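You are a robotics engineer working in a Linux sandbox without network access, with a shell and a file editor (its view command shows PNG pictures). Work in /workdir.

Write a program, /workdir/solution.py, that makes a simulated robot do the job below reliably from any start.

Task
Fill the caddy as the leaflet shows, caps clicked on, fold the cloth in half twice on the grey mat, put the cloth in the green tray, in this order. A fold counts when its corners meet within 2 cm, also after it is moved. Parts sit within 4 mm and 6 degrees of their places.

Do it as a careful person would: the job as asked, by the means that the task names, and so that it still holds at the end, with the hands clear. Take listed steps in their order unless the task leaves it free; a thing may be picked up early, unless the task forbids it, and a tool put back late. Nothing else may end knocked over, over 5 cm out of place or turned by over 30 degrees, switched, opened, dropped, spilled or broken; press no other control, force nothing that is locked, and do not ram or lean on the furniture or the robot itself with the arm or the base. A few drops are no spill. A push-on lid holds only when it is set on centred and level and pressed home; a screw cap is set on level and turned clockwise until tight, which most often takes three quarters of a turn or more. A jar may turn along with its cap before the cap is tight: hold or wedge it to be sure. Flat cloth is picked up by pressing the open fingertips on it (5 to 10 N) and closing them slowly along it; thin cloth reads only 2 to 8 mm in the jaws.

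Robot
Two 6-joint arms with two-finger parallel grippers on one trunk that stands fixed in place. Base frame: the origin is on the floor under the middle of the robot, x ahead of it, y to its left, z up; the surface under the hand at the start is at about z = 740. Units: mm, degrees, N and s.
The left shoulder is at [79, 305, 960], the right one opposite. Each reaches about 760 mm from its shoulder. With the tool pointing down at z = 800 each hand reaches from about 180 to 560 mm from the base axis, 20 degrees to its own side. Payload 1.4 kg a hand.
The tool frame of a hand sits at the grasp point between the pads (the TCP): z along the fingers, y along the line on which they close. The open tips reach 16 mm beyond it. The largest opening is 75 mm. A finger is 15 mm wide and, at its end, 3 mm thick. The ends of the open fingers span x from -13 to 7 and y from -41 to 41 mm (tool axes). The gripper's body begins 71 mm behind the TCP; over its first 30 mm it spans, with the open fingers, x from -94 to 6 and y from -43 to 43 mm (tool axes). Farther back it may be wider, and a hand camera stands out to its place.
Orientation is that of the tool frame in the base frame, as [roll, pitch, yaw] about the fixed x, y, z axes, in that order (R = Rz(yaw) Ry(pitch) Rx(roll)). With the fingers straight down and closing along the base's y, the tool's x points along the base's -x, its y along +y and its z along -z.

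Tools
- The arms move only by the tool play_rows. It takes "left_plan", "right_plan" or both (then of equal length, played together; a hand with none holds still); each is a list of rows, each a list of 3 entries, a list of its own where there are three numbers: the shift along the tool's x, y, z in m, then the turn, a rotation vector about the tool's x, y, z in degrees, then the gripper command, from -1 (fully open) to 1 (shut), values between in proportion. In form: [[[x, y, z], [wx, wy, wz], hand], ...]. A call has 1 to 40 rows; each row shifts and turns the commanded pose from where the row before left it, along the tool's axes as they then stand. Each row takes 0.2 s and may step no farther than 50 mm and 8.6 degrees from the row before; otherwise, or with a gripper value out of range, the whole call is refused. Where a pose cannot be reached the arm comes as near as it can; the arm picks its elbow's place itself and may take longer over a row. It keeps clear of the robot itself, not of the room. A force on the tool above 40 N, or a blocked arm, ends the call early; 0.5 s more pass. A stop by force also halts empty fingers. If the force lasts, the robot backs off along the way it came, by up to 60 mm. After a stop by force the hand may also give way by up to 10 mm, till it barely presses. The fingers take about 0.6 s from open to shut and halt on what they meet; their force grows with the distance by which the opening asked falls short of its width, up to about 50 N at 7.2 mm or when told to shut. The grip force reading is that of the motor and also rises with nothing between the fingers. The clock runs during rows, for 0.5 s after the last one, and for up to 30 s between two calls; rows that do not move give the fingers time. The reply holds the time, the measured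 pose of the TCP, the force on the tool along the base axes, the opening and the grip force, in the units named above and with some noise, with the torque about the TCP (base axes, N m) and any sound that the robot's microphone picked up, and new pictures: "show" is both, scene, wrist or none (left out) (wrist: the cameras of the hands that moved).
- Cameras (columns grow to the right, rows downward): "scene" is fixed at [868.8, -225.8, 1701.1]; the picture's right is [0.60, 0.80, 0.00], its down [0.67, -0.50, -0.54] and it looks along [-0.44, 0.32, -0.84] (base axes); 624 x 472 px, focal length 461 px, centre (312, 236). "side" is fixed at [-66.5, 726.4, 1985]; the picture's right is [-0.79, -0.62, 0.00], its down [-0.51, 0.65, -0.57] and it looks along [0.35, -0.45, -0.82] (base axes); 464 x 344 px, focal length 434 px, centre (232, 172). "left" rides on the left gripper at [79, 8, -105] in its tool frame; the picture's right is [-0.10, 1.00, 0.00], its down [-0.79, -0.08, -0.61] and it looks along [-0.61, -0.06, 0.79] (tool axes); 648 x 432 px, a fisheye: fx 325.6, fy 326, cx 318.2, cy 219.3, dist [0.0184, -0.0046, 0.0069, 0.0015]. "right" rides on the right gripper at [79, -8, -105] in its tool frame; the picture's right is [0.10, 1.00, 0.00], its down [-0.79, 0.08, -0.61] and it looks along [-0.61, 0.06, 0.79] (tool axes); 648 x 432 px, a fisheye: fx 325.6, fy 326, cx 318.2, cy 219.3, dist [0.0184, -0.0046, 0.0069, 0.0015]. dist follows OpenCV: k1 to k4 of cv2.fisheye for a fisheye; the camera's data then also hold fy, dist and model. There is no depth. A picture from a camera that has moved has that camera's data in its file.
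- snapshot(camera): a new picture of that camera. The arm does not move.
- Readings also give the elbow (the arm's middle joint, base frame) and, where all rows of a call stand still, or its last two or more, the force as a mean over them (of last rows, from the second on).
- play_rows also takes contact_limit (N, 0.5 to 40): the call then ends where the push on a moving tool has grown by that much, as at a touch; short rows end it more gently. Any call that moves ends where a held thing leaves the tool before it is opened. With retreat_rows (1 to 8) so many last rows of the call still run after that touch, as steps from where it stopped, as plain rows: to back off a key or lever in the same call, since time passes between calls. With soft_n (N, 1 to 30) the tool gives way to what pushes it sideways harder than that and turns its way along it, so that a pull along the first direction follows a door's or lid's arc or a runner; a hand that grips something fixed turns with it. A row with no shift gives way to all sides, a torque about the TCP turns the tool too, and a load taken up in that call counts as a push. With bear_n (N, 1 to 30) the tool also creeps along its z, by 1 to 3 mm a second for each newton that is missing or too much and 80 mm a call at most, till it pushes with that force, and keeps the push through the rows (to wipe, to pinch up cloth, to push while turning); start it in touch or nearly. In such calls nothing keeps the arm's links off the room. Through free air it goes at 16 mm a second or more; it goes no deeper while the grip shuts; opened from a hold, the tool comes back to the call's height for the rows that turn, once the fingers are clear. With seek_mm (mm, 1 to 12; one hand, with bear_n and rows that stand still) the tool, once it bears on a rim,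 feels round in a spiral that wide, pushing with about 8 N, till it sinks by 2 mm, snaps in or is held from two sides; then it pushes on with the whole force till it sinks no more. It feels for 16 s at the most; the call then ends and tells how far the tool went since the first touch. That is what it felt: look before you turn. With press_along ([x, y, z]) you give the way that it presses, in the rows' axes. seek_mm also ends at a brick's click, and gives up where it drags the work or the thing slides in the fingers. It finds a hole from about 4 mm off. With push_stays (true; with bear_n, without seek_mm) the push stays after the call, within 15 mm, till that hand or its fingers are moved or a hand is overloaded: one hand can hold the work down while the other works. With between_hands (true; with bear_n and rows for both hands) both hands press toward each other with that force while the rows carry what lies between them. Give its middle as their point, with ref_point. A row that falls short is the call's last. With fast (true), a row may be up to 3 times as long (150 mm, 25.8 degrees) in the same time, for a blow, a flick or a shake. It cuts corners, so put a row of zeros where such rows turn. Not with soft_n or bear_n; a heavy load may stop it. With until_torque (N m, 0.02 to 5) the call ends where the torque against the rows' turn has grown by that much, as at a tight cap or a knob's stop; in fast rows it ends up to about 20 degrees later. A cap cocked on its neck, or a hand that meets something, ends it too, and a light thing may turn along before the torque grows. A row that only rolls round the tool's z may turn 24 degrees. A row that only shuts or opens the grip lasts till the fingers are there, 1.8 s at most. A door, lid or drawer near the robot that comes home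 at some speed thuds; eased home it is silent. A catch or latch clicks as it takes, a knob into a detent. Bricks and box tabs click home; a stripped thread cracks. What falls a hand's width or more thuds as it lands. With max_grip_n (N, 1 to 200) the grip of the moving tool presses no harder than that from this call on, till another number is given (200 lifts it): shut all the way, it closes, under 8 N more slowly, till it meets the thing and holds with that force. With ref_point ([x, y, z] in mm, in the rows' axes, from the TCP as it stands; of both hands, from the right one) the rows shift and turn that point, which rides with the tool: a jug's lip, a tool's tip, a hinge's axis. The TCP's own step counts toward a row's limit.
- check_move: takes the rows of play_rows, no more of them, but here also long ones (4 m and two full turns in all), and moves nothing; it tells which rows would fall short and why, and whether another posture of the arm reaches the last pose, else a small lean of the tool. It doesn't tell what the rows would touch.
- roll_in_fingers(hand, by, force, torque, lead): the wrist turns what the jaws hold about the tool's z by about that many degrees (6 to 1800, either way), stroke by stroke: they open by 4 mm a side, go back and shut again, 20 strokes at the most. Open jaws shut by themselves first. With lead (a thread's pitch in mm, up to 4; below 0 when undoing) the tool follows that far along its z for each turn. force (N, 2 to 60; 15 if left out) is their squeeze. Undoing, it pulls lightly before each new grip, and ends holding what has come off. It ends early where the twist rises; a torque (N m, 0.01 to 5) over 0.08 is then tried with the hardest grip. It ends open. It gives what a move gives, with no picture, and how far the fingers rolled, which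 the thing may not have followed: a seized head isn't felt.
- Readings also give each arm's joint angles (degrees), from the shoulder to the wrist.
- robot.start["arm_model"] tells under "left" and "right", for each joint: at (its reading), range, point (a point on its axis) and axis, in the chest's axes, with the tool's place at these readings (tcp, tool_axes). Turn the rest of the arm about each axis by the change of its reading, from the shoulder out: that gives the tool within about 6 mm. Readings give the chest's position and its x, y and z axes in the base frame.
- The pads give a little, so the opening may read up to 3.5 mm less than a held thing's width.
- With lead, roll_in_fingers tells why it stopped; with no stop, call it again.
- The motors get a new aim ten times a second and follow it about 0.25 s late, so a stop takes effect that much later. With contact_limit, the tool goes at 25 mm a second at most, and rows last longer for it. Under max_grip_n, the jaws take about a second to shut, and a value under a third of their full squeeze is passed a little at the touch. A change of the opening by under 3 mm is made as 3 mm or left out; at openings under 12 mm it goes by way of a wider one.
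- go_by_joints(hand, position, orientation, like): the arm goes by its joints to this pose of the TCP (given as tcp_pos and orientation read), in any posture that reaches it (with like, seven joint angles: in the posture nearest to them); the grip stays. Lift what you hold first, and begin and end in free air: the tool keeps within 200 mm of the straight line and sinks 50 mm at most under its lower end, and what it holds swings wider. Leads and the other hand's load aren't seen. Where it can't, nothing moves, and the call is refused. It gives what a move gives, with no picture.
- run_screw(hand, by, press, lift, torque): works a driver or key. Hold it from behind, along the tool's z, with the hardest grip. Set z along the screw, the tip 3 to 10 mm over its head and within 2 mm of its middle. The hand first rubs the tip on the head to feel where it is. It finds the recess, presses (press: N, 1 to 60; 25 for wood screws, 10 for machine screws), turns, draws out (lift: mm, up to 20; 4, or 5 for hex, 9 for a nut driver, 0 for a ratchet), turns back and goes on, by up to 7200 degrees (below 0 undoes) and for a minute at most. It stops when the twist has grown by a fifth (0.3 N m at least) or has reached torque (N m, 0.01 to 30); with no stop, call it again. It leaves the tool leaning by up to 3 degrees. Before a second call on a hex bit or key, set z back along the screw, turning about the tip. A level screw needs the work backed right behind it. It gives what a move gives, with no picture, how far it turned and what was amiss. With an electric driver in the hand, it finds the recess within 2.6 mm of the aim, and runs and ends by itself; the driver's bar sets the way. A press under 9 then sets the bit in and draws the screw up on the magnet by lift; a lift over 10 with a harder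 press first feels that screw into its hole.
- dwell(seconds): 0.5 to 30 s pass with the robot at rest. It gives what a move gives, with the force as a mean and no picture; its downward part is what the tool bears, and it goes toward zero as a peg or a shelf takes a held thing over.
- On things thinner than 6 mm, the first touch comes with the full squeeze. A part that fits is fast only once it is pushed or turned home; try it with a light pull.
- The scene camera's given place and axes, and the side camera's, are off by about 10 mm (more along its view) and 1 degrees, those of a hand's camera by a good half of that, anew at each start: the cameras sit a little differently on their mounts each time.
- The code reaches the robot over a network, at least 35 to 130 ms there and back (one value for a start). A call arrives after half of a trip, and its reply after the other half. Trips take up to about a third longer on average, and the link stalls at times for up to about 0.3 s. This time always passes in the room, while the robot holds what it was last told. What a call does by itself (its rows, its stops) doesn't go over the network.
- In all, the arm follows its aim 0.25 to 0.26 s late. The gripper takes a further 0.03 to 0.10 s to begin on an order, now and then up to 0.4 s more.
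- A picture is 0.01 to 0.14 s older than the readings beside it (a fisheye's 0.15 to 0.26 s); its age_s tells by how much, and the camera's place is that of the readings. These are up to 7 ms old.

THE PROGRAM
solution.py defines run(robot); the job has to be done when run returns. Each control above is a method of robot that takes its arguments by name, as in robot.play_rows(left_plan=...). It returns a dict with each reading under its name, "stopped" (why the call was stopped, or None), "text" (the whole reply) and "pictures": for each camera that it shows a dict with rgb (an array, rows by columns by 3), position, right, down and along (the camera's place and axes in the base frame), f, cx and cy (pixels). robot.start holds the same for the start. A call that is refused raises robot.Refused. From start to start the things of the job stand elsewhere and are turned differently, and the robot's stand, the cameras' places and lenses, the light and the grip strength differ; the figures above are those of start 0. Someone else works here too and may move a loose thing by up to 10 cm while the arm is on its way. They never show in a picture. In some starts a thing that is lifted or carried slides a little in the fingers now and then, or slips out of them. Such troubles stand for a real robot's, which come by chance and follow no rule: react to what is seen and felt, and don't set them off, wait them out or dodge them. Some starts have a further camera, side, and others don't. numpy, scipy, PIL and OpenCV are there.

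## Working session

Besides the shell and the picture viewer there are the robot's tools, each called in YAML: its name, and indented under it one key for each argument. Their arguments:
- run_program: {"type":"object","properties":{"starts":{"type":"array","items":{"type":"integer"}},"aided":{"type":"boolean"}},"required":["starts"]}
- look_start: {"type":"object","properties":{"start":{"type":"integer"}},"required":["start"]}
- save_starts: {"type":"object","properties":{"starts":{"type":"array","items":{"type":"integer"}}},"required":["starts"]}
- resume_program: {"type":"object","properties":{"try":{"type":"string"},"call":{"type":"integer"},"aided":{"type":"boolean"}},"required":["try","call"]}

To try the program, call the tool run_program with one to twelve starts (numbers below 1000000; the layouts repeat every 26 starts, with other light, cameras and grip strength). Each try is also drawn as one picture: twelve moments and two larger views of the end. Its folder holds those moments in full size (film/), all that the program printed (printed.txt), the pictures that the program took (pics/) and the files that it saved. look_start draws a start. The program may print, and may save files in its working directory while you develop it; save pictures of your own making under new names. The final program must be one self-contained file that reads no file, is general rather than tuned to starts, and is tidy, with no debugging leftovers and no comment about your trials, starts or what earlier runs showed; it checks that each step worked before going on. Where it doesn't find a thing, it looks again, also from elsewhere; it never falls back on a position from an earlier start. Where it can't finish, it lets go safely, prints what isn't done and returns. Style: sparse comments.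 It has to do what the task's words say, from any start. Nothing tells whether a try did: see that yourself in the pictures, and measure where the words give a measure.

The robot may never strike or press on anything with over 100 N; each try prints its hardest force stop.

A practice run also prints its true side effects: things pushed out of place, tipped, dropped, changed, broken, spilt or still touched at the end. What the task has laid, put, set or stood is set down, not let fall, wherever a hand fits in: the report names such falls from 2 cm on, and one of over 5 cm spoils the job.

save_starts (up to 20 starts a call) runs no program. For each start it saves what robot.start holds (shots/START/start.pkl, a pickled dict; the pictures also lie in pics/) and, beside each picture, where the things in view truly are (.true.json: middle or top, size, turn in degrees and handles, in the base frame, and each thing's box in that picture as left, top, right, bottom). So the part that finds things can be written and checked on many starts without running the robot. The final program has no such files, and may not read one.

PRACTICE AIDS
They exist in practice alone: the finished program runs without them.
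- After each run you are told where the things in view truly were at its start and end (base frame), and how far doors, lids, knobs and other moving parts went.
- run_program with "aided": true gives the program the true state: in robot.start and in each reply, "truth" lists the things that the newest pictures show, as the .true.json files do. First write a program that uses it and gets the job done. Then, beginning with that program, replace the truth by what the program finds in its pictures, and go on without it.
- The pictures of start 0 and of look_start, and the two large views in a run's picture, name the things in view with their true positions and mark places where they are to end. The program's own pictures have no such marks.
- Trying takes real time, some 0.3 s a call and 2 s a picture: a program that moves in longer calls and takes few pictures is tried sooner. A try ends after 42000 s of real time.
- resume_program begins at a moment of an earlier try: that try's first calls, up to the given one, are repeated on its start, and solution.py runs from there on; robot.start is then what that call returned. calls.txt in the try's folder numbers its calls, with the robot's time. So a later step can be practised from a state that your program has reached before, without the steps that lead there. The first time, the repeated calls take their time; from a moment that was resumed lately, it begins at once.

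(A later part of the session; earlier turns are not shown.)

```bash
cd /workdir && grep -a "^flat\|^dragged\|^laid\|^fold1\|^far" runs/05[78]_start*/out.txt | grep -av SPREAD | sed 's/runs.//; s/out.txt: *//; s/  */ /g' | grep -av "far.left" | cut -c1-125
```

```text
057_start1/flat 82 c3 154, 169, 1| -300, -71, 0| -295, -86, 2| 306 289 top 16 75.0 75.0 err 2.1,-1.8 84.7,26.7 -6.4,6.3 -0.3,
057_start12/flat 82 c3 136, 158, 1| -307, -26, 0| -305, -44, 0| 305 287 top 16 74.9 74.9 err 1.0,0.0 2.0,1.0 1.0,1.0 -4.0,0.0
057_start12/dragged 103 c3 -35, 130, 1| -192, -19,181| -210, -2,190| 290 308 top 194 0.8 0.8 
057_start12/far right 105 c3 -37, 129, 1| -190, -18,181| -206, 0,191| 289 308 top 194 0.8 0.8 err 1.0,-0.2
057_start12/far right 108 c3 -38, 129, 1| -145, -15,125| -147, -3,136| 296 307 top 138 0.8 0.8 err 1.5,-1.0
057_start12/far right 111 c3 -38, 129, 1| -77, -12, 57| -77, 1, 69| 295 307 top 70 0.8 0.8 err 0.8,-0.9
057_start12/laid 113 c3 -38, 129, 1| -6, -8, 3| -7, 5, 16| 295 307 top 21 0.8 0.8 
057_start12/fold1 115 c3 -38, 129, 1| -2, -6, 2| 1, 0, 5| 302 307 top 20 29.6 30.0 
057_start20/flat 82 c3 83, 161, 1| -303, -55, -2| -300, -71, 0| 305 289 top 16 75.1 75.1 err 2.0,0.0 -136.0,-29.0 -4.0,1.0 -3
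057_start20/dragged 133 c3 -94, 10, 1| -107, 142,192| 25, 147,-40| 291 300 top 213 1.7 2.6 
057_start20/far right 135 c3 -95, 10, 1| -106, 142,192| 20, 149,-40| 291 298 top 213 1.7 2.6 UNSEEN
057_start20/far right 138 c3 -95, 10, 1| -55, 153,135| -43, 149,-18| 286 261 top 155 1.7 2.6 UNSEEN
057_start20/far right 141 c3 -95, 10, 1| 17, 149, 67| -36, 155, 12| 277 264 top 88 1.7 2.6 UNSEEN
057_start20/laid 145 c3 -94, 10, 1| 85, 148, 13| -50, 150, 10| 294 262 top 35 1.7 2.6 
057_start20/fold1 147 c3 -94, 10, 1| 94, 148, 12| -49, 151, 12| 298 262 top 25 29.6 29.6 
057_start20/laid 167 c3 -95, 10, 1| 112, 141, 2| -111, -26, 9| 196 85 top 42 74.5 2.6 
057_start3/flat 82 c3 114, 144, 1| -305, -47, 0| -301, -63, 0| 306 289 top 16 75.0 75.0 err 3.0,-1.0 -5.0,23.0 -2.0,0.0 0.0,-
057_start3/dragged 100 c3 -21, 127, 1| -188, -3,184| -194, 21,177| 285 309 top 198 1.7 1.7 
057_start3/far right 102 c3 -21, 127, 1| -188, -3,184| -194, 21,177| 285 309 top 198 1.7 1.7 err 0.0,-0.0
057_start3/far right 105 c3 -21, 127, 1| -147, 3,129| -150, 13,124| 299 309 top 144 1.7 1.7 err 0.2,-1.0
057_start3/far right 108 c3 -21, 127, 1| -77, 2, 60| -80, 12, 56| 299 309 top 76 1.7 1.7 err 0.4,-1.0
057_start3/laid 113 c3 -21, 127, 1| -9, 4, 5| -12, 13, 5| 300 309 top 25 1.7 1.7 
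057_start3/fold1 115 c3 -21, 127, 1| 8, 1, 0| 7, 18, 15| 292 309 top 20 29.7 29.7 
058_start14/flat 86 c3 187, 122, 1| -309, 3, 0| -308, -14, 0| 305 288 top 16 75.0 75.0 err 0.0,-1.0 0.0,0.0 -2.0,2.0 -1.0,0.0
058_start14/dragged 148 c3 -15, 122, 1| -188, 7,200| -167, 30,185| 284 308 top 201 1.7 2.0 
058_start14/far right 150 c3 -15, 122, 1| -188, 7,200| -167, 30,185| 284 308 top 201 1.7 2.0 err 2.0,-0.2
058_start14/far right 154 c3 -15, 122, 1| -87, 1, 78| -94, 21, 62| 289 308 top 79 1.7 2.0 err 0.9,-0.3
058_start14/laid 157 c3 -15, 122, 1| -20, -2, 26| -31, 17, 6| 290 308 top 27 1.7 2.0 
058_start14/fold1 159 c3 -15, 122, 1| 3, -5, 16| 4, 14, 6| 289 308 top 25 29.8 30.0 
058_start18/flat 83 c3 136, 158, 1| -307, -26, 0| -305, -44, 0| 305 287 top 16 75.1 75.1 err -1.0,0.0 0.0,3.0 -1.0,-1.0 -4.0,
058_start18/dragged 144 c3 -46, 132, 1| -173, 1,193| -170, 14,183| 295 308 top 196 2.2 1.9 
058_start18/far right 146 c3 -46, 132, 1| -173, 1,193| -170, 14,183| 295 308 top 196 2.2 1.9 err 0.0,-1.6
058_start18/far right 150 c3 -46, 132, 1| -84, 8, 72| -101, 21, 61| 297 309 top 76 2.2 1.9 err 0.7,-0.8
058_start18/laid 153 c3 -46, 132, 1| -19, 5, 20| -37, 18, 7| 297 309 top 26 2.2 1.9 
058_start18/fold1 155 c3 -46, 132, 1| -24, -8, 20| -69, 20, 17| 286 309 top 28 30.0 30.0 
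058_start18/laid 187 c3 -46, 130, 1| -12, -5, 20| -166, -66, 7| 183 43 top 50 0.0 2.2 
058_start3/flat 86 c3 114, 144, 1| -305, -47, 0| -301, -63, 0| 306 289 top 16 75.0 75.0 err 3.0,1.0 1.0,1.0 0.0,0.0 0.0,-2.0
058_start3/dragged 117 c3 -25, 131, 1| -184, -7,185| -192, 19,196| 282 308 top 197 1.7 1.7 
058_start3/far right 119 c3 -25, 131, 1| -184, -7,185| -192, 19,196| 282 308 top 197 1.7 1.7 err 0.0,-1.8
058_start3/far right 123 c3 -25, 131, 1| -82, -2, 62| -89, 21, 73| 285 308 top 74 1.7 1.7 err 0.2,-0.8
058_start3/laid 126 c3 -25, 132, 1| -17, -3, 11| -24, 22, 18| 284 309 top 20 1.7 1.7 
058_start3/fold1 128 c3 -25, 132, 1| 3, -9, 3| -4, 19, 2| 281 309 top 19 29.7 29.7 
058_start5/flat 89 c3 118, 172, 4| -307, -25, -3| -305, -43, 0| 306 288 top 17 75.0 75.0 err 1.0,-1.0 -2.0,15.0 1.0,2.0 4.0,0
058_start5/dragged 138 c3 -25, 214, 2| -175, -66,183| -303, 24, -2| 272 307 top 195 1.6 0.0 
058_start5/far right 140 c3 -26, 214, 2| -174, -66,183| -303, 23, -2| 272 306 top 195 1.6 0.0 UNSEEN
058_start5/far right 144 c3 -25, 213, 5| -61, -57, 57| -301, 24, -2| 252 305 top 73 1.6 0.0 UNSEEN
058_start5/laid 146 c3 -25, 213, 5| 1, -57, 2| -297, 30, 10| 276 305 top 37 1.6 0.0 
058_start5/fold1 148 c3 -25, 213, 5| -2, -55, 16| -299, 30, 9| 277 305 top 38 29.7 29.9 
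058_start5/laid 172 c3 -25, 213, 5| 5, -54, 8| -295, 30, 12| 279 305 top 35 0.0 0.0 
```

```bash
cd /workdir && sed -n 1,105p src/h_survey.py && grep -n "def \|^class " src/j_hands.py src/k_caddy.py && sed -n '/def gaze/,/def refit/p' src/j_hands.py
```

```text
def spot_cloth(picture):
    """Rough place of the cloth in a picture of a fixed camera."""
    red, green, blue = np.moveaxis(picture['rgb'].astype(float), -1, 0)
    count, _, stats, centres = cv2.connectedComponentsWithStats(np.uint8((blue > 1.5 * red) & (blue > 1.1 * green) & (blue > 50)))
    if count < 2 or stats[1:, 4].max() < (picture['f'] / 15) ** 2:
        return None
    u, v = (centres[1 + stats[1:, 4].argmax()] - [picture['cx'], picture['cy']]) / picture['f']
    ray = np.array(picture['along']) + u * np.array(picture['right']) + v * np.array(picture['down'])
    return picture['position'] + ray * (MAT - picture['position'][2]) / ray[2]


class Survey(Motion):
    """Calibrates the arms and keeps track of what is on the table."""

    def outlooks(self, arm, centre, count, scatter=140.):
        """Joint angles, unlike one another, at which the hand's camera looks down on a part of the table."""
        draw = lambda low, high: self.chance.uniform(low, high, 8000)
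        tools = Pose(np.c_[draw(260, 620), centre[1] + draw(-260, 260), draw(925, 1060)], aim(draw(-70, 70), draw(-20, 45), draw(-25, 25)))
        q, eye, ray = arm.joints(tools), (tools * arm.mount).p, tools.R @ unit([-.45, 0, .9])
        miss = norm((eye + ray * ((TABLE - eye[:, 2:]) / ray[:, 2:]) - centre)[:, :2])
        good = np.nonzero((slack(q) > 6) & (ray[:, 2] < -.4) & (q[:, 1] > -25))[0]
        good = good[np.argsort(miss[good])][:600]
        good = good[gap(self.obstacles(arm) + self.other(arm).solids(), arm.balls(q[good], OPEN, arm.load())) > 25]
        q = q[good[:max(np.sum(miss[good] < scatter), 3 * count)]]
        picked = [0]
        while len(picked) < min(count, len(q)):
            picked.append(int(norm((q[:, None] - q[picked]) * [1.5, 1, 1, 1, 1.5, .7]).min(1).argmax()))
        return list(q[picked]) if len(q) else []

    def tour(self, arm, centre, count, scatter=140.):
        self.park(self.other(arm))
        stops, views = self.outlooks(arm, centre, count, scatter), []
        while stops:
            self.travel(arm, stops.pop(int(np.argmin([norm(q - arm.q) for q in stops]))))
            views.append(self.look(arm))
        return views

    def calibrate(self):
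        self.fixtures = [box(170, 2000, -2000, 2000, 0, 875)]
        self.park(self.right)
        self.park(self.left)
        cameras = [name for name in ('scene', 'side') if name in self.robot.start['pictures']]
        spots = (spot_cloth(self.robot.snapshot(camera=name)['pictures'][name]) for name in cameras * 2)
        middle = next((spot for spot in spots if spot is not None), None)
        if middle is None:
            raise Stuck('the cloth was not found')
        self.fixtures += [box(765, 2000, -2000, 2000, 0, 2000), box(-2000, 2000, middle[1] + 640, 2000, 0, 2000)]
        self.mat, self.views, self.landmarks = None, {}, []
        for arm, side in ((self.left, 230), (self.right, -120)):
            for attempt in range(3):
                self.views[arm] = self.tour(arm, middle + [40, side, 0], 18 + 4 * attempt, 160)
                calibration = Calibration(arm, self.views[arm])
                try:
                    self.mat = calibration.solve(self.mat)
                    break
                except Stuck:
                    calibration.undo()
            else:
                raise Stuck(f'the {arm.side} camera could not be calibrated')
            self.landmarks += list(calibration.landmarks())

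    def on_mat(self, x, y, z=0.):
        return self.mat.carry(np.array([[x, y, z]], float))[0]

    def locate(self, thing, views):
        """Searches the views for a thing; tells whether it was found."""
        x, y, _ = self.mat.p
        grid = Map(x - 300, x + 400, y - 560, y + 60, 4) if thing.shape is TRAY else Map(x - 290, x + 310, y - 150, y + 590, 2)
        contents = [other for other in self.things if thing in (other.base, other.base and other.base.base)]
        best, others = (None, .55), self.scenery([thing] + contents)
        for guess in guesses(thing, views, grid, [marker.colour for marker in self.markers if marker.base]):
            middle = (guess * Pose(thing.shape.middle)).p
            near = sorted((view for view in views if view.sees(middle[None])[0]), key=lambda view: norm(view.pose.p - middle))
            riders = [solid.at(guess * thing.pose.inv()) for other in contents for solid in other.solids()]
            found = fit(thing.shape, guess, near[:6], [10, 10, 3, 1, 1, 10], others=others + riders, about=middle)
            if found[1] > best[1] and gap(others, carry_balls(found[0], thing.shape.balls)) > -6:
                best = found
        if best[0]:
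            self.shift(thing, best[0])
            thing.base = None
        return best[0] is not None

    def shift(self, thing, pose):
        """Moves a thing, with all that sits in it."""
        for other in self.things:
            if other.base is thing:
                self.shift(other, pose * thing.pose.inv() * other.pose)
        thing.pose = pose

    def furnish(self):
        self.mat = self.mat * flat(0, 0, 0, -90 * round(bearing(self.mat.R[:, 0]) / 90))
        self.caddy, self.tray = Thing('caddy', CADDY), Thing('tray', TRAY, 'green')
        self.bottle, self.eraser = Thing('bottle', BOTTLE, 'orange'), Thing('eraser', ERASER, 'yellow')
        self.markers = [Thing(ink + ' marker', MARKER, ink) for ink in INKS]
        self.caps = [Thing(ink + ' cap', CAP, ink) for ink in INKS]
        self.things = [self.caddy, self.tray, self.bottle, self.eraser] + self.markers + self.caps
        points = np.array(self.landmarks)
        points = points[(points[:, 2] > TABLE + 20) & (self.mat.inv().carry(points)[:, 0] > MAT_HALF)]
        self.fixtures = [box(-2000, 2000, -2000, 2000, 0, TABLE), box(-2000, 2000, 760, 2000, -800, 1300).at(self.mat)] + boards(points, self.chance)
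        for thing in self.things:
            self.locate(thing, self.views[self.right if thing is self.tray else self.left])
        for marker in self.markers:
            if marker.pose:
                level = flat(*marker.pose.p[:2], TABLE, bearing(marker.pose.R[:, 2]))
                self.fixtures += [box(start, end, -24, 24, 0, 10).at(level) for start, end in RACK_BARS]
src/j_hands.py:9:class Hands(Planner):
src/j_hands.py:12:    def gaze(self, spot, distance=220., skip=(), along_=None, arms=None, near=None, unlike=()):
src/j_hands.py:37:    def blockers(self, thing, view):
src/j_hands.py:41:    def alike(self, thing):
src/j_hands.py:44:    def refit(self, thing, view, reaches=(14, 8, 4, 2), least=.5, hidden_counts=False):
src/j_hands.py:53:    def inspect(self, thing, unlike=()):
src/j_hands.py:56:    def find(self, thing):
src/j_hands.py:70:    def facing(self, cap, view):
src/j_hands.py:81:    def face_cap(self, cap, view):
src/j_hands.py:89:    def relax(self, arm):
src/j_hands.py:93:    def take(self, thing, stance):
src/j_hands.py:120:    def check_hold(self, arm, view):
src/j_hands.py:126:        def measure(start, spread):
src/j_hands.py:142:    def let_go(self, arm, way, opening):
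src/j_hands.py:148:    def align(self, arm, base, target, within):
src/j_hands.py:169:    def slant(self, arm, entry):
src/j_hands.py:177:    def entry(self, arm, seat, goal):
src/j_hands.py:188:    def leaving(self, arm, seat):
src/j_hands.py:193:    def lower(self, arm, goal, beyond=1.):
src/j_hands.py:198:    def set_down(self, arm, seat):
src/j_hands.py:214:    def enter(self, arm, seat, side, goal):
src/j_hands.py:231:    def insert(self, arm, seat):
src/j_hands.py:265:    def lift(self, arm, level):
src/j_hands.py:271:    def put(self, arm, seat):
src/j_hands.py:274:    def press(self, arm):
src/j_hands.py:286:    def push(self, arm, shift, point, rows=3):
src/k_caddy.py:1:class Filler(Hands):
src/k_caddy.py:4:    def sequence(self):
src/k_caddy.py:9:    def foreseen(self, things):
src/k_caddy.py:22:    def taking(self, thing):
src/k_caddy.py:25:    def seating(self, thing):
src/k_caddy.py:30:    def better_stand(self):
src/k_caddy.py:48:    def clearing_ahead(self, thing):
src/k_caddy.py:54:    def spot(self, thing):
src/k_caddy.py:59:    def rescue(self):
src/k_caddy.py:76:    def bring(self, thing, where):
src/k_caddy.py:95:    def sits(self, thing, view):
src/k_caddy.py:104:    def seated(self, thing):
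src/k_caddy.py:115:    def place(self, thing):
src/k_caddy.py:137:    def fill(self):
    def gaze(self, spot, distance=220., skip=(), along_=None, arms=None, near=None, unlike=()):
        """A picture of a spot: from above, or at a slant along a given direction; and not like earlier views."""
        draw = lambda low, high: self.chance.uniform(low, high, 4000)
        for farthest, arm in product((1.7, 2.4), arms or self.arms):
            R = aim(draw(-130, 130), draw(-40, 65), draw(-40, 40))
            rays, far = R @ SIGHT, draw(farthest / 2, farthest)
            eyes = spot - (distance * far)[:, None] * rays
            q = arm.joints(Pose(eyes - R @ arm.mount.p, R))
            angle = 5 * (1 + rays[:, 2]) if along_ is None else 8 * np.abs(np.abs(rays @ along_) - .75)
            cost = (norm((q - arm.q) * EFFORT) / 70 if near is None else norm((q - near) * EFFORT) / 15) + 2 * far + angle
            cost += sum(8 * np.maximum(1 - norm(rays - unit(spot - view.pose.p)) / .7, 0) for view in unlike)
            good = np.nonzero((slack(q) > 5) & (rays[:, 2] < -.45) & (q[:, 1] > -30))[0]
            good = good[np.argsort(cost[good])][:250]
            if len(good):
                self.park(self.other(arm))
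                good = good[gap(self.obstacles(arm) + self.other(arm).solids(), arm.balls(q[good], OPEN, arm.load())) > 22]
                sights = spot - rays[good, None] * np.arange(25., 300, 5)[:, None]
                cost[good] += 4 * (gap(self.scenery(skip), np.dstack([sights, np.zeros(sights.shape[:2])])) < 15)
            if len(good):
                self.travel(arm, q[good[cost[good].argmin()]])
                if not arm.held:
                    arm.grip = -1.
                return self.look(arm)
        raise Stuck('no camera can be brought to look there')

    def blockers(self, thing, view):
        held = view.arm.held
        return self.scenery([thing]) + ([solid.at(view.tool * view.arm.hold) for solid in held.shape.solids] if held else [])

    def alike(self, thing):
        return [solid for other in self.markers + self.caps if other is not thing and other.colour == thing.colour for solid in other.solids()]

    def refit(self, thing, view, reaches=(14, 8, 4, 2), least=.5, hidden_counts=False):
```

```bash
cd /workdir
python3 - <<'E'
from ed import *
block('src/l_pinch.py',"        with suppress(Slipped):\n            self.play({arm: [arm.order + self.sideways(arm, way * arm.opening / 2)]}","        self.fingers(arm, way)  # dev\n        arm.grasp",'''        widths = np.r_[np.linspace(arm.opening, 13, int(arm.opening / K('rate', 6))), 0]
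        orders = arm.order + np.outer(arm.opening - np.r_[widths[1:], 0], self.sideways(arm, way / 2))
        with suppress(Slipped):
            self.play({arm: np.r_[orders, orders[-1:]]}, [arm.grip] + [jaw(width) for width in widths[1:]] + [1.])
''')
print(open('ed.py').read())
E
sed -n '/def scoop/,/def smooth/p' src/l_pinch.py; sed -n '/def relax/,/def take/p' src/j_hands.py; grep -n "TRAY" src/b_shapes.py; sed -n '/def cloth_outline/,$p' src/f_things.py; sed -n '/def find/,/def facing/p' src/j_hands.py
```

```text
def sub(f,a,b):
    f='/workdir/'+f;s=open(f).read();assert s.count(a)==1,(f,a,s.count(a));open(f,'w').write(s.replace(a,b))
def block(f,start,end,new):
    f='/workdir/'+f;s=open(f).read();i=s.index(start);j=s.index(end,i) if end else len(s);open(f,'w').write(s[:i]+new+s[j:])

    def scoop(self, arm, tool, way, force=8.):
        """The inner finger holds the cloth down while the outer one sweeps the edge up against it; tells whether that caught it."""
        self.touch(arm, tool, 2 * way - force * UP)
        self.fingers(arm, way)  # dev
        widths = np.r_[np.linspace(arm.opening, 13, int(arm.opening / K('rate', 6))), 0]
        orders = arm.order + np.outer(arm.opening - np.r_[widths[1:], 0], self.sideways(arm, way / 2))
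        with suppress(Slipped):
            self.play({arm: np.r_[orders, orders[-1:]]}, [arm.grip] + [jaw(width) for width in widths[1:]] + [1.])
        self.fingers(arm, way)  # dev
        arm.grasp = self.tip(arm)
        self.relax(arm)
        return arm.opening > .7

    def smooth(self, arm, tool, way, force=5.):
    def relax(self, arm):
        self.play({arm: np.linspace(arm.order, arm.q, 4)[1:]})
        arm.lead[:] = 0

    def take(self, thing, stance):
def cloth_outline(views, grid, z):
    """Points round the cloth as seen from above, if it lies at that height."""
    blue = np.uint8(cv2.GaussianBlur(np.float32(consensus(tint(grid.layers(views, z), 'cloth'), 1.)), (3, 3), 0) > .5)
    blue = cv2.morphologyEx(blue, cv2.MORPH_OPEN, np.ones((3, 3), np.uint8))
    contour = max(cv2.findContours(blue, cv2.RETR_EXTERNAL, cv2.CHAIN_APPROX_NONE)[0], key=cv2.contourArea, default=None)
    if contour is None or cv2.contourArea(contour) * grid.step ** 2 < 5000:
        raise Stuck('the cloth was not found')
    return grid.corner + grid.step * contour[:, 0, ::-1]


def area(polygon):
    x, y = polygon[..., 0], polygon[..., 1]
    return np.sum(x * np.roll(y, -1, -1) - y * np.roll(x, -1, -1), -1) / 2


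def corners_of(outline):
    """The four points of an outline that enclose the most, anticlockwise."""
    hull = cv2.approxPolyDP(cv2.convexHull(np.float32(outline)), 1., True)[:, 0]
    fours = hull[list(combinations(range(len(hull)), 4))]
    return np.float64(fours[area(fours).argmax()])
    def find(self, thing):
        """Looks at a thing where it was last seen; failing that, ever wider around."""
        views, last = [], thing.pose and thing.middle()
        for _ in range(3 * bool(thing.pose)):
            views.append(self.inspect(thing, views))
            if self.refit(thing, views[-1], least=.6):
                return views[-1]
            self.locate(thing, views)
        sweeps = [(self.left, self.on_mat(0, 330), 8, 200), (self.left, self.on_mat(0, 100), 8, 200), (self.right, self.on_mat(0, -250), 8, 200)]
        for sweep in [(view.arm, last, 5, 90) for view in views[:1]] + sweeps[::-1 if thing is self.tray else 1]:
            if self.locate(thing, self.tour(*sweep)) and self.refit(thing, view := self.inspect(thing)):
                return view
        raise Lost(f'the {thing.name} was not found')

    def facing(self, cap, view):
```

```bash
cd /workdir && python3 - <<'E'
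from ed import *
block('src/m_cloth.py',"    def fold_once(self):","    def fold_again(self):",'''    def take_corners(self, quad):
        """Each hand takes a near corner and they pull the edge between them taut; returns how much cloth is in each grip."""
        left = unit(quad[0] - quad[1])
        ahead, corners, pleats = np.cross(left, UP), dict(zip(self.arms, quad)), {}
        for attempt in range(5):
            for arm in [arm for arm in self.arms if arm not in pleats]:
                depth, outward = K('h', SHALLOW) + 4 * attempt, HAND[arm.side] * left
                place = lambda: self.astride(arm, corners[arm] - K('inset', INSET) * outward, ahead, -HAND[arm.side], depth, 1, 8)
                self.hover(arm, place(), depth + 10)
                view = self.look(arm)
                seen = cloth_corner([view], corners[arm], -ahead, outward, self.ground(corners[arm]) + 1)
                self.tell('near ' + arm.side, seen, view)  # dev
                corners[arm] = corners[arm] if seen is None else seen
                if self.scoop(arm, place(), ahead, K('force', 9)):
                    pleats[arm] = (arm.grasp - corners[arm]) @ ahead
                else:
                    self.glide(arm, arm.tool().shifted(30 * UP))
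            if len(pleats) == 2:
                down = {arm: arm.tool() for arm in self.arms}
                slack_ = max(SIDE - 2 * K('inset', INSET) + K('pull', 24) - (self.left.grasp - self.right.grasp) @ left, 0)
                self.carry({arm: [down[arm].shifted(30 * UP + 10 * ahead + HAND[arm.side] * left * shift) for shift in (0, slack_ / 2)] for arm in self.arms}, free=False)
                log('   pleats', np.array(list(pleats.values())), 'span %.0f +%.0f -> %.0f' % ((self.left.grasp - self.right.grasp) @ left, slack_, (self.tip(self.left) - self.tip(self.right)) @ left))  # dev
                self.tell('stretched')  # dev
                pleats = {arm: pleat for arm, pleat in pleats.items() if arm.opening > HELD}
                if len(pleats) == 2:
                    return pleats
                self.carry({arm: [down[arm].shifted((3 if arm in pleats else 30) * UP)] for arm in self.arms})
        raise Stuck('a corner of the cloth could not be picked up')

    def fold_once(self):
        """Both hands take the near corners, draw the cloth to the near part of the mat and lay them on the far ones."""
        quad = self.quad(self.mat.p, MAT + 2, SIDE)
        self.tell('flat', quad)  # dev
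        pleats = self.take_corners(quad)
        span = norm(self.tip(self.left) - self.tip(self.right)) - K('ease', 2)
        ahead, left = self.mat.R[:, 0], self.mat.R[:, 1]
        far = self.on_mat(np.clip(440 - self.mat.p[0], -22, 0), np.clip(-.2 * self.mat.p[1] - 20, -25, 25))
        spots = lambda middle, back, up: {arm: middle + HAND[arm.side] * left * span / 2 - (back + pleats[arm]) * ahead + up * UP for arm in self.arms}
        poses = lambda *vias: {arm: [self.posture(arm, spots(*via)[arm], ahead, -HAND[arm.side], pitch=8)[0] for via in vias] for arm in self.arms}
        self.carry(poses((far, 175, 185)))
        self.tell('dragged')  # dev
        corners = {arm: far + HAND[arm.side] * left * SIDE / 2 for arm in self.arms}
        for back, up, radius in ((135, 130, 70), (65, 62, 0), (K('short', 0), 8, 25)):
            for arm in self.arms * (radius > 0):
                view = self.look(arm)
                seen = cloth_corner([view], corners[arm], ahead, HAND[arm.side] * left, MAT + 1, radius)
                self.tell('far ' + arm.side, seen, view)  # dev
                corners[arm] = corners[arm] if seen is None else seen
            left = unit(corners[self.left] - corners[self.right])
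            ahead, middle = np.cross(left, UP), sum(corners.values()) / 2 + K('stagger', STAGGER) * left
            self.carry(poses((middle, back, up)))
        for arm in self.arms:
            self.settle(arm, spots(middle, back, up)[arm], TIP, 1.5, 2)
        self.tell('laid')  # dev
        self.carry(poses((middle, back - 18, up)), 6, 36)
        self.tell('opened')  # dev
        self.carry(poses((middle, back - K('comb1', 50), up + 1), (middle, back - K('comb1', 50), 55)), 10)
        self.far = corners[self.right], corners[self.left]
        self.tell('fold1')  # dev

''')
sub('src/m_cloth.py',"SIDE, INSET, SHALLOW, DEEP = 306., 10., 20., 45.","SIDE, INSET, SHALLOW, DEEP = 308., 16., 28., 45.\nHAND = {'left': 1, 'right': -1}")
sub('src/l_pinch.py',"LEANS = range(-30, 61, 3)","LEANS = range(-30, 61, 3)\nHELD = .7")
sub('src/l_pinch.py',"return arm.opening > .7","return arm.opening > HELD")
block('src/l_pinch.py',"    def carry(self","    def touch(",'''    def carry(self, vias, step=15., width=None, free=True):
        """Takes each arm straight from pose to pose, all in step, while the fingers may open to a width."""
        paths, last = {arm: [] for arm in vias}, {arm: arm.tool() for arm in vias}
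        for goals in zip(*vias.values()):
            n = int(max(max(norm(goal.p - last[arm].p) / step, norm(turn_of(last[arm].R.T @ goal.R)) / 5) for arm, goal in zip(vias, goals))) + 1
            for arm, goal in zip(vias, goals):
                path = arm.joints(last[arm].toward(goal, np.arange(n + 1) / n))
                paths[arm] += list((path if slack(path).min() > -3 else np.linspace(path[0], path[-1], n + 1))[1:])
                last[arm] = goal
        if width is None:
            self.follow({arm: np.array(path) for arm, path in paths.items()}, free)
        else:
            self.play({arm: arm.orders(path) for arm, path in paths.items()}, [1.] + [jaw(opening) for opening in np.linspace(13, width, len(paths[arm]) - 1)])

''')
sub('src/m_cloth.py','''        t = np.arange(1, 6) / 5
        self.play({arm: arm.orders(arm.joints(arm.tool().toward(vias[6], t)))}, 1 + t * (jaw(40) - 1))
''','''        self.carry({arm: vias[6:7]}, 6, 40)
''')
sub('src/m_cloth.py',"        self.iron(target, ahead, left)\n","        if K('iron', 1):\n            self.iron(target, ahead, left)\n")
open('src/m_cloth.py','a').write('''
    def stow(self):
        arm, option = self.right, K('option', 'S')
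        self.find(self.tray)
        quad = self.quad(self.far[1] - 77 * (self.mat.R[:, 0] + self.mat.R[:, 1]), MAT + 6, SIDE / 2, SIDE / 2)
        axis = self.tray.pose.R[:, np.abs(self.tray.pose.R[0, :2]).argmax()]
        ahead = unit(level(axis * np.sign(axis[0]), 0))
        k, facing, trail = {'S': (1, -1, 1), 'F': (2, -1, 1), 'N': (0, 1, -1)}[option]
        edge, way, trail = (quad[k] + quad[k + 1]) / 2, np.cross(UP, unit(quad[k + 1] - quad[k])), trail * np.cross(UP, ahead)
        end = level(self.tray.pose.p, TABLE + 4) - K('end', 44) * trail - 5 * ahead
        _, lean, pitch = self.posture(arm, end + 14 * UP, trail, facing, lean=0)
        log('   tray lean, pitch', lean, pitch)  # dev
        depth = K('deep', DEEP)
        tool = self.astride(arm, edge, way, facing, depth, 4, pitch)
        self.park(self.left)
        self.hover(arm, tool, depth + 10)
        self.tell('over', None, self.look(arm))  # dev
        self.scoop(arm, tool, way)
        self.tell('scooped', None, self.look(arm))  # dev
        grasp, high = arm.grasp, K('high', 175)
        self.carry({arm: [self.posture(arm, grasp + u * way + z * UP, way, facing, pitch=pitch, width=5)[0] for u, z in ((0, 25), (25, 90), (50, high))]})
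        self.shot('hang')  # dev
        vias = [self.posture(arm, end + u * trail + z * UP, trail, facing, pitch=pitch, width=5)[0] for u, z in ((175, high), (130, 115), (55, 65), (0, 14))]
        self.carry({arm: vias[:1]})
        self.shot('above')  # dev
        self.carry({arm: vias[1:]}, 12)
        self.shot('laid')  # dev
        self.carry({arm: [vias[-1].shifted(-15 * trail)]}, 5, 40)
        self.carry({arm: [self.posture(arm, self.tip(arm) + 70 * UP, trail, facing, pitch=pitch)[0]]})
        self.tell('stowed', None, self.look(arm))  # dev
''')
sub('src/m_cloth.py',"def quad(self, centre, z, depth):","def quad(self, centre, z, depth, width=SIDE):")
sub('src/m_cloth.py',"[SIDE, depth, SIDE, depth] + 5","[width, depth, width, depth] + 5")
E
grep -n "TRAY" src/*.py | head -5; cat dev/dbg.py | head -30
echo "[dict(steps=['fold_once','fold_again','stow'],option=o) for o in 'SFN']" > tmp/variants; echo 0 > tmp/variant; echo 058 > tmp/from; python3 build.py dbg cdbg cgo; ls runs/058_start3/ck*; timeout 300 python3 mock.py 058_start3 172 2>&1 | tail -5; echo 0 > tmp/variant
```

```text
src/f_things.py:80:TRAY = Shape(brick(101, 101, 30), [box(97, 102, -102, 102, 0, 30).at(flat(0, 0, 0, yaw)) for yaw in (0, 90, 180, 270)], np.array([[0, 0, 15., 15.]]))
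src/f_things.py:185:    if thing.shape is TRAY:
src/h_survey.py:68:        grid = Map(x - 300, x + 400, y - 560, y + 60, 4) if thing.shape is TRAY else Map(x - 290, x + 310, y - 150, y + 590, 2)
src/h_survey.py:92:        self.caddy, self.tray = Thing('caddy', CADDY), Thing('tray', TRAY, 'green')
TRUE_NAME = {'caddy': 'marker caddy', 'eraser': 'board eraser', 'bottle': 'board spray bottle'}
TRUE_MID = {id(CADDY): 23, id(ERASER): 15.5, id(BOTTLE): 58, id(MARKER): 64, id(CAP): 20, id(TRAY): 4}
def _true(self, thing):
    T = self.robot.truth; t = T.get(TRUE_NAME.get(thing.name, thing.name.replace(' cap', ' marker cap'))); m = T.get('grey mat')
    if t is None or m is None: return None
    return (self.mat * flat(m['top'][0], m['top'][1], MAT).inv()).carry(np.array([t.get('centre') or t['top']], float))[0], t
def _note(self, tag, thing, pose, score=0):
    t = _true(self, thing); c = (pose * Pose(TRUE_MID[id(thing.shape)] * UP)).p
    log('   ', tag, thing.name, '%.2f' % score, 'moved', c - (thing.pose * Pose(TRUE_MID[id(thing.shape)] * UP)).p, *(('err', c - t[0], 'tilt', t[1].get('tilt')) if t else ()))
def _crop(self, view, spot, tag):
    cv2.imwrite('c_%03d_%s.jpg' % (self.robot.n, tag), view.rgb[..., ::-1])
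def _desc(self, st):
    q = st.arm.joints(st.tool); return '%s tilt %.0f q5 %.0f q6 %.0f' % (st.arm.side, np.degrees(np.arccos(-st.tool.R[2, 2])), q[4], q[5])
def _shot(self, tag, cam='scene'):
    r = self.robot.snapshot(camera=cam); cv2.imwrite('s_%03d_%s.png' % (self.robot.n, tag), r['pictures'][cam]['rgb'][..., ::-1])
Motion.note, Motion.crop, Motion.desc, Motion.shot, Motion.true = _note, _crop, _desc, _shot, _true
Motion.mark = lambda self, tag: checkpoint(self, tag.replace(' ', '-'))
_look, _states = Motion.look, []
def _logged_look(self, arm):
    v = _look(self, arm)
    if not _states: _states.append(open('states.pkl', 'wb'))
    pickle.dump((self.robot.n, arm.side, [(a.q, a.opening, a.held and a.held.name, a.hold and (a.hold.p, a.hold.R)) for a in self.arms],
                 {t.name: (t.pose.p, t.pose.R, t.base and t.base.name) for t in self.things if t.pose}, self.robot.truth.get('cloth')), _states[0]); _states[0].flush()
    return v
Motion.look = _logged_look
runs/058_start3/ck_131_fold-once_267.0.pkl
runs/058_start3/ck_172_fold-again_343.5.pkl
runs/058_start3/ck_76_cal_144.4.pkl
  File "/workdir/solution.py", line 1448, in find
    raise Lost(f'the {thing.name} was not found')
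<run_path>.Lost: the tray was not found
```

resume_program:
  try: "058_start3"
  call: 172
  aided: true

```text
start 3: the program ran to its end; ended at 413 s after 29 calls; force stops 0; side effects: none; picture: runs/059_start3/film.png
truly, at the start (base frame, mm): marker caddy middle [557.0, 248.0, 763.0], turned -171.0 degrees; black marker middle [373.0, 397.0, 755.0], turned -90.0 degrees; blue marker middle [373.0, 485.0, 755.0], turned -90.0 degrees; red marker middle [373.0, 355.0, 755.0], turned -90.0 degrees; green marker middle [373.0, 441.0, 755.0], turned -90.0 degrees; board eraser middle [669.0, 444.0, 755.0], turned 115.0 degrees; board spray bottle middle [512.0, 400.0, 798.0], turned -144.0 degrees; black marker cap middle [531.0, 483.0, 750.0], turned 92.0 degrees; blue marker cap middle [363.0, 272.0, 750.0], turned -70.0 degrees; red marker cap middle [464.0, 522.0, 750.0], turned -166.0 degrees; green marker cap middle [273.0, 469.0, 750.0], turned 80.0 degrees; cloth middle [473.0, -29.0, 744.0], its own corners [[293.0, 92.0, 743.0], [351.0, -208.0, 743.0], [652.0, -145.0, 743.0], [598.0, 139.0, 743.0]], 99% lying open; grey mat top [484.0, -5.0, 742.0], turned -90.0 degrees; tray top [680.0, -327.0, 744.0], turned -90.0 degrees
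truly, at the end (base frame, mm): marker caddy middle [557.0, 248.0, 763.0], turned -171.0 degrees; black marker middle [373.0, 397.0, 755.0], turned -90.0 degrees; blue marker middle [373.0, 485.0, 755.0], turned -90.0 degrees; red marker middle [373.0, 355.0, 755.0], turned -90.0 degrees; green marker middle [373.0, 441.0, 755.0], turned -90.0 degrees; board eraser middle [669.0, 444.0, 755.0], turned 115.0 degrees; board spray bottle middle [512.0, 400.0, 798.0], turned -144.0 degrees; black marker cap middle [531.0, 483.0, 750.0], turned 92.0 degrees; blue marker cap middle [363.0, 272.0, 750.0], turned -70.0 degrees; red marker cap middle [464.0, 522.0, 750.0], turned -166.0 degrees; green marker cap middle [273.0, 469.0, 750.0], turned 80.0 degrees; cloth middle [667.0, -322.0, 749.0], its own corners [[733.0, -234.0, 748.0], [721.0, -247.0, 749.0], [751.0, -279.0, 745.0], [729.0, -230.0, 745.0]], 29% lying open; grey mat top [484.0, -5.0, 742.0], turned -90.0 degrees; tray top [680.0, -327.0, 744.0], turned -90.0 degrees
calls 201 real 148
```

resume_program:
  try: "058_start3"
  call: 172
  aided: true

```text
start 3: the program ran to its end; ended at 414 s after 29 calls; force stops 0; side effects: none; picture: runs/060_start3/film.png
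truly, at the start (base frame, mm): marker caddy middle [557.0, 248.0, 763.0], turned -171.0 degrees; black marker middle [373.0, 397.0, 755.0], turned -90.0 degrees; blue marker middle [373.0, 485.0, 755.0], turned -90.0 degrees; red marker middle [373.0, 355.0, 755.0], turned -90.0 degrees; green marker middle [373.0, 441.0, 755.0], turned -90.0 degrees; board eraser middle [669.0, 444.0, 755.0], turned 115.0 degrees; board spray bottle middle [512.0, 400.0, 798.0], turned -144.0 degrees; black marker cap middle [531.0, 483.0, 750.0], turned 92.0 degrees; blue marker cap middle [363.0, 272.0, 750.0], turned -70.0 degrees; red marker cap middle [464.0, 522.0, 750.0], turned -166.0 degrees; green marker cap middle [273.0, 469.0, 750.0], turned 80.0 degrees; cloth middle [473.0, -29.0, 744.0], its own corners [[293.0, 92.0, 743.0], [351.0, -208.0, 743.0], [652.0, -145.0, 743.0], [598.0, 139.0, 743.0]], 99% lying open; grey mat top [484.0, -5.0, 742.0], turned -90.0 degrees; tray top [680.0, -327.0, 744.0], turned -90.0 degrees
truly, at the end (base frame, mm): marker caddy middle [557.0, 248.0, 763.0], turned -171.0 degrees; black marker middle [373.0, 397.0, 755.0], turned -90.0 degrees; blue marker middle [373.0, 485.0, 755.0], turned -90.0 degrees; red marker middle [373.0, 355.0, 755.0], turned -90.0 degrees; green marker middle [373.0, 441.0, 755.0], turned -90.0 degrees; board eraser middle [669.0, 444.0, 755.0], turned 115.0 degrees; board spray bottle middle [512.0, 400.0, 798.0], turned -144.0 degrees; black marker cap middle [531.0, 483.0, 750.0], turned 92.0 degrees; blue marker cap middle [363.0, 272.0, 750.0], turned -70.0 degrees; red marker cap middle [464.0, 522.0, 750.0], turned -166.0 degrees; green marker cap middle [273.0, 469.0, 750.0], turned 80.0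 degrees; cloth middle [680.0, -322.0, 750.0], its own corners [[756.0, -389.0, 745.0], [759.0, -385.0, 747.0], [725.0, -407.0, 745.0], [699.0, -349.0, 745.0]], 28% lying open; grey mat top [484.0, -5.0, 742.0], turned -90.0 degrees; tray top [680.0, -327.0, 744.0], turned -90.0 degrees
calls 201 real 145
```

resume_program:
  try: "058_start3"
  call: 172
  aided: true

```text
start 3: the program ran to its end; ended at 420 s after 33 calls; force stops 0; side effects: none; picture: runs/061_start3/film.png
truly, at the start (base frame, mm): marker caddy middle [557.0, 248.0, 763.0], turned -171.0 degrees; black marker middle [373.0, 397.0, 755.0], turned -90.0 degrees; blue marker middle [373.0, 485.0, 755.0], turned -90.0 degrees; red marker middle [373.0, 355.0, 755.0], turned -90.0 degrees; green marker middle [373.0, 441.0, 755.0], turned -90.0 degrees; board eraser middle [669.0, 444.0, 755.0], turned 115.0 degrees; board spray bottle middle [512.0, 400.0, 798.0], turned -144.0 degrees; black marker cap middle [531.0, 483.0, 750.0], turned 92.0 degrees; blue marker cap middle [363.0, 272.0, 750.0], turned -70.0 degrees; red marker cap middle [464.0, 522.0, 750.0], turned -166.0 degrees; green marker cap middle [273.0, 469.0, 750.0], turned 80.0 degrees; cloth middle [473.0, -29.0, 744.0], its own corners [[293.0, 92.0, 743.0], [351.0, -208.0, 743.0], [652.0, -145.0, 743.0], [598.0, 139.0, 743.0]], 99% lying open; grey mat top [484.0, -5.0, 742.0], turned -90.0 degrees; tray top [680.0, -327.0, 744.0], turned -90.0 degrees
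truly, at the end (base frame, mm): marker caddy middle [557.0, 248.0, 763.0], turned -171.0 degrees; black marker middle [373.0, 397.0, 755.0], turned -90.0 degrees; blue marker middle [373.0, 485.0, 755.0], turned -90.0 degrees; red marker middle [373.0, 355.0, 755.0], turned -90.0 degrees; green marker middle [373.0, 441.0, 755.0], turned -90.0 degrees; board eraser middle [669.0, 444.0, 755.0], turned 115.0 degrees; board spray bottle middle [512.0, 400.0, 798.0], turned -144.0 degrees; black marker cap middle [531.0, 483.0, 750.0], turned 92.0 degrees; blue marker cap middle [363.0, 272.0, 750.0], turned -70.0 degrees; red marker cap middle [464.0, 522.0, 750.0], turned -166.0 degrees; green marker cap middle [273.0, 469.0, 750.0], turned 80.0 degrees; cloth middle [673.0, -329.0, 751.0], its own corners [[767.0, -377.0, 745.0], [754.0, -388.0, 748.0], [743.0, -392.0, 751.0], [735.0, -413.0, 745.0]], 28% lying open; grey mat top [484.0, -5.0, 742.0], turned -90.0 degrees; tray top [680.0, -327.0, 744.0], turned -90.0 degrees
calls 205 real 151
```

```bash
cd /workdir && for r in 059 060 061; do ./cs.sh $r; done; ./cv.sh 7 '059_start*/[sv]_*[^t].???' '060_start*/[sv]_*[^t].???' '061_start*/[sv]_*[^t].???'
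```

```text
== runs/059_start3
VARIANT {'steps': ['fold_once', 'fold_again', 'stow'], 'option': 'S'} sides [102. 163.8 154.5 146. ] sides [162. 158.1 152.6 146.1]
 tray lean, pitch 0.0 30.0
over 184 2, -3, 2| -17, -1, 3| -12, -15, 5| SPREAD 20 top 27 75.0 54.9  pinch right tilt 31 z -1.1 4.0 -> 1.4 inner slid -11.1 opening 4.2
scooped 190 0, 2, 2| -16, -1, 3| -7, -22, 3| SPREAD 25 top 40 75.0 3.1 
stowed 199 4, -4, 3| -8, -17, 4| 22, -49, 0| SPREAD 54 top 28 75.0 40.0 
== runs/060_start3
VARIANT {'steps': ['fold_once', 'fold_again', 'stow'], 'option': 'F'} sides [104.1 161.3 154.3 148. ] sides [162. 158.1 152.5 148.1]
 tray lean, pitch 0.0 30.0
over 184 2, -3, 2| -17, -1, 3| -12, -15, 5| SPREAD 20 top 27 75.0 54.9  pinch right tilt 28 z -1.6 4.9 -> 4.9 inner slid -11.8 opening 4.8
scooped 190 0, 12, 7| -3, 14, 6| 4, -23, 10| SPREAD 38 top 45 75.0 4.5 
stowed 199 57, -40, 0| 60, -36, 2| 26, -58, 0| SPREAD 70 top 24 75.0 40.3 
== runs/061_start3
VARIANT {'steps': ['fold_once', 'fold_again', 'stow'], 'option': 'N'} sides [104.1 161.3 154.5 146. ] sides [162. 158.1 152.6 146.1]
 tray lean, pitch 0.0 30.0
over 184 2, -3, 2| -17, -1, 3| -12, -15, 5| SPREAD 20 top 27 75.0 54.9  pinch right tilt 30 z -1.1 4.1 -> 1.1 inner slid -7.1 opening 3.4
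scooped 194 -1, 0, 2| -13, 0, 6| -3, -16, 3| SPREAD 19 top 60 75.0 3.4 
stowed 203 32, 36, 0| 19, 25, 3| 8, 21, 6| SPREAD 48 top 39 75.0 40.3 
```

View /workdir/tmp/a.png

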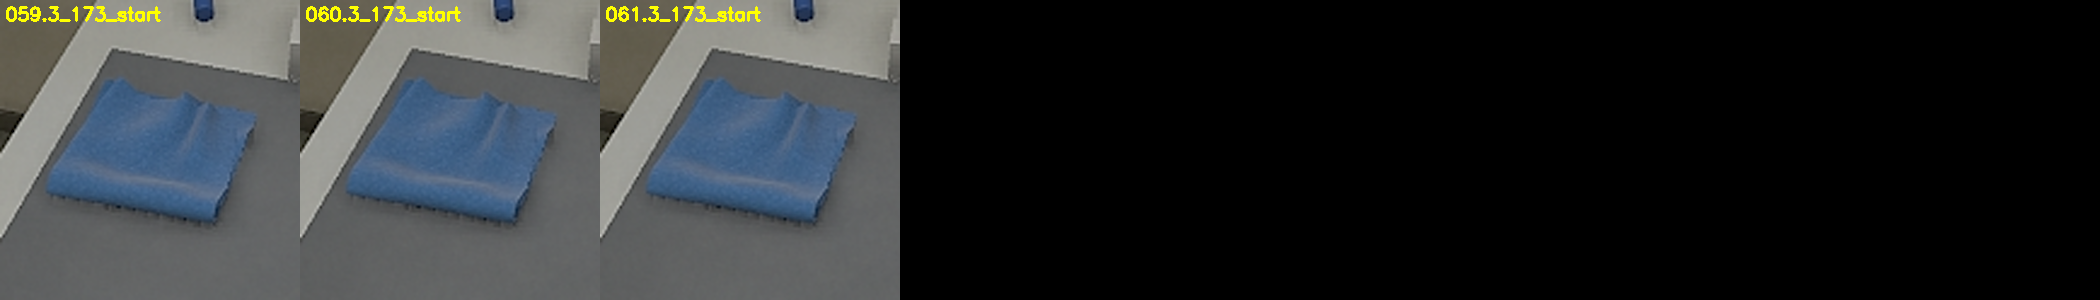

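```bash
cd /workdir && for r in 059 060 061; do rm runs/${r}_start3/s_173*; grep -a "^hang\|^above\|^laid" runs/${r}_start3/out.txt; done; ./cv.sh 7 '059_start*/[sv]_*' '060_start*/[sv]_*' '061_start*/[sv]_*'
```

```text
(no output)
```

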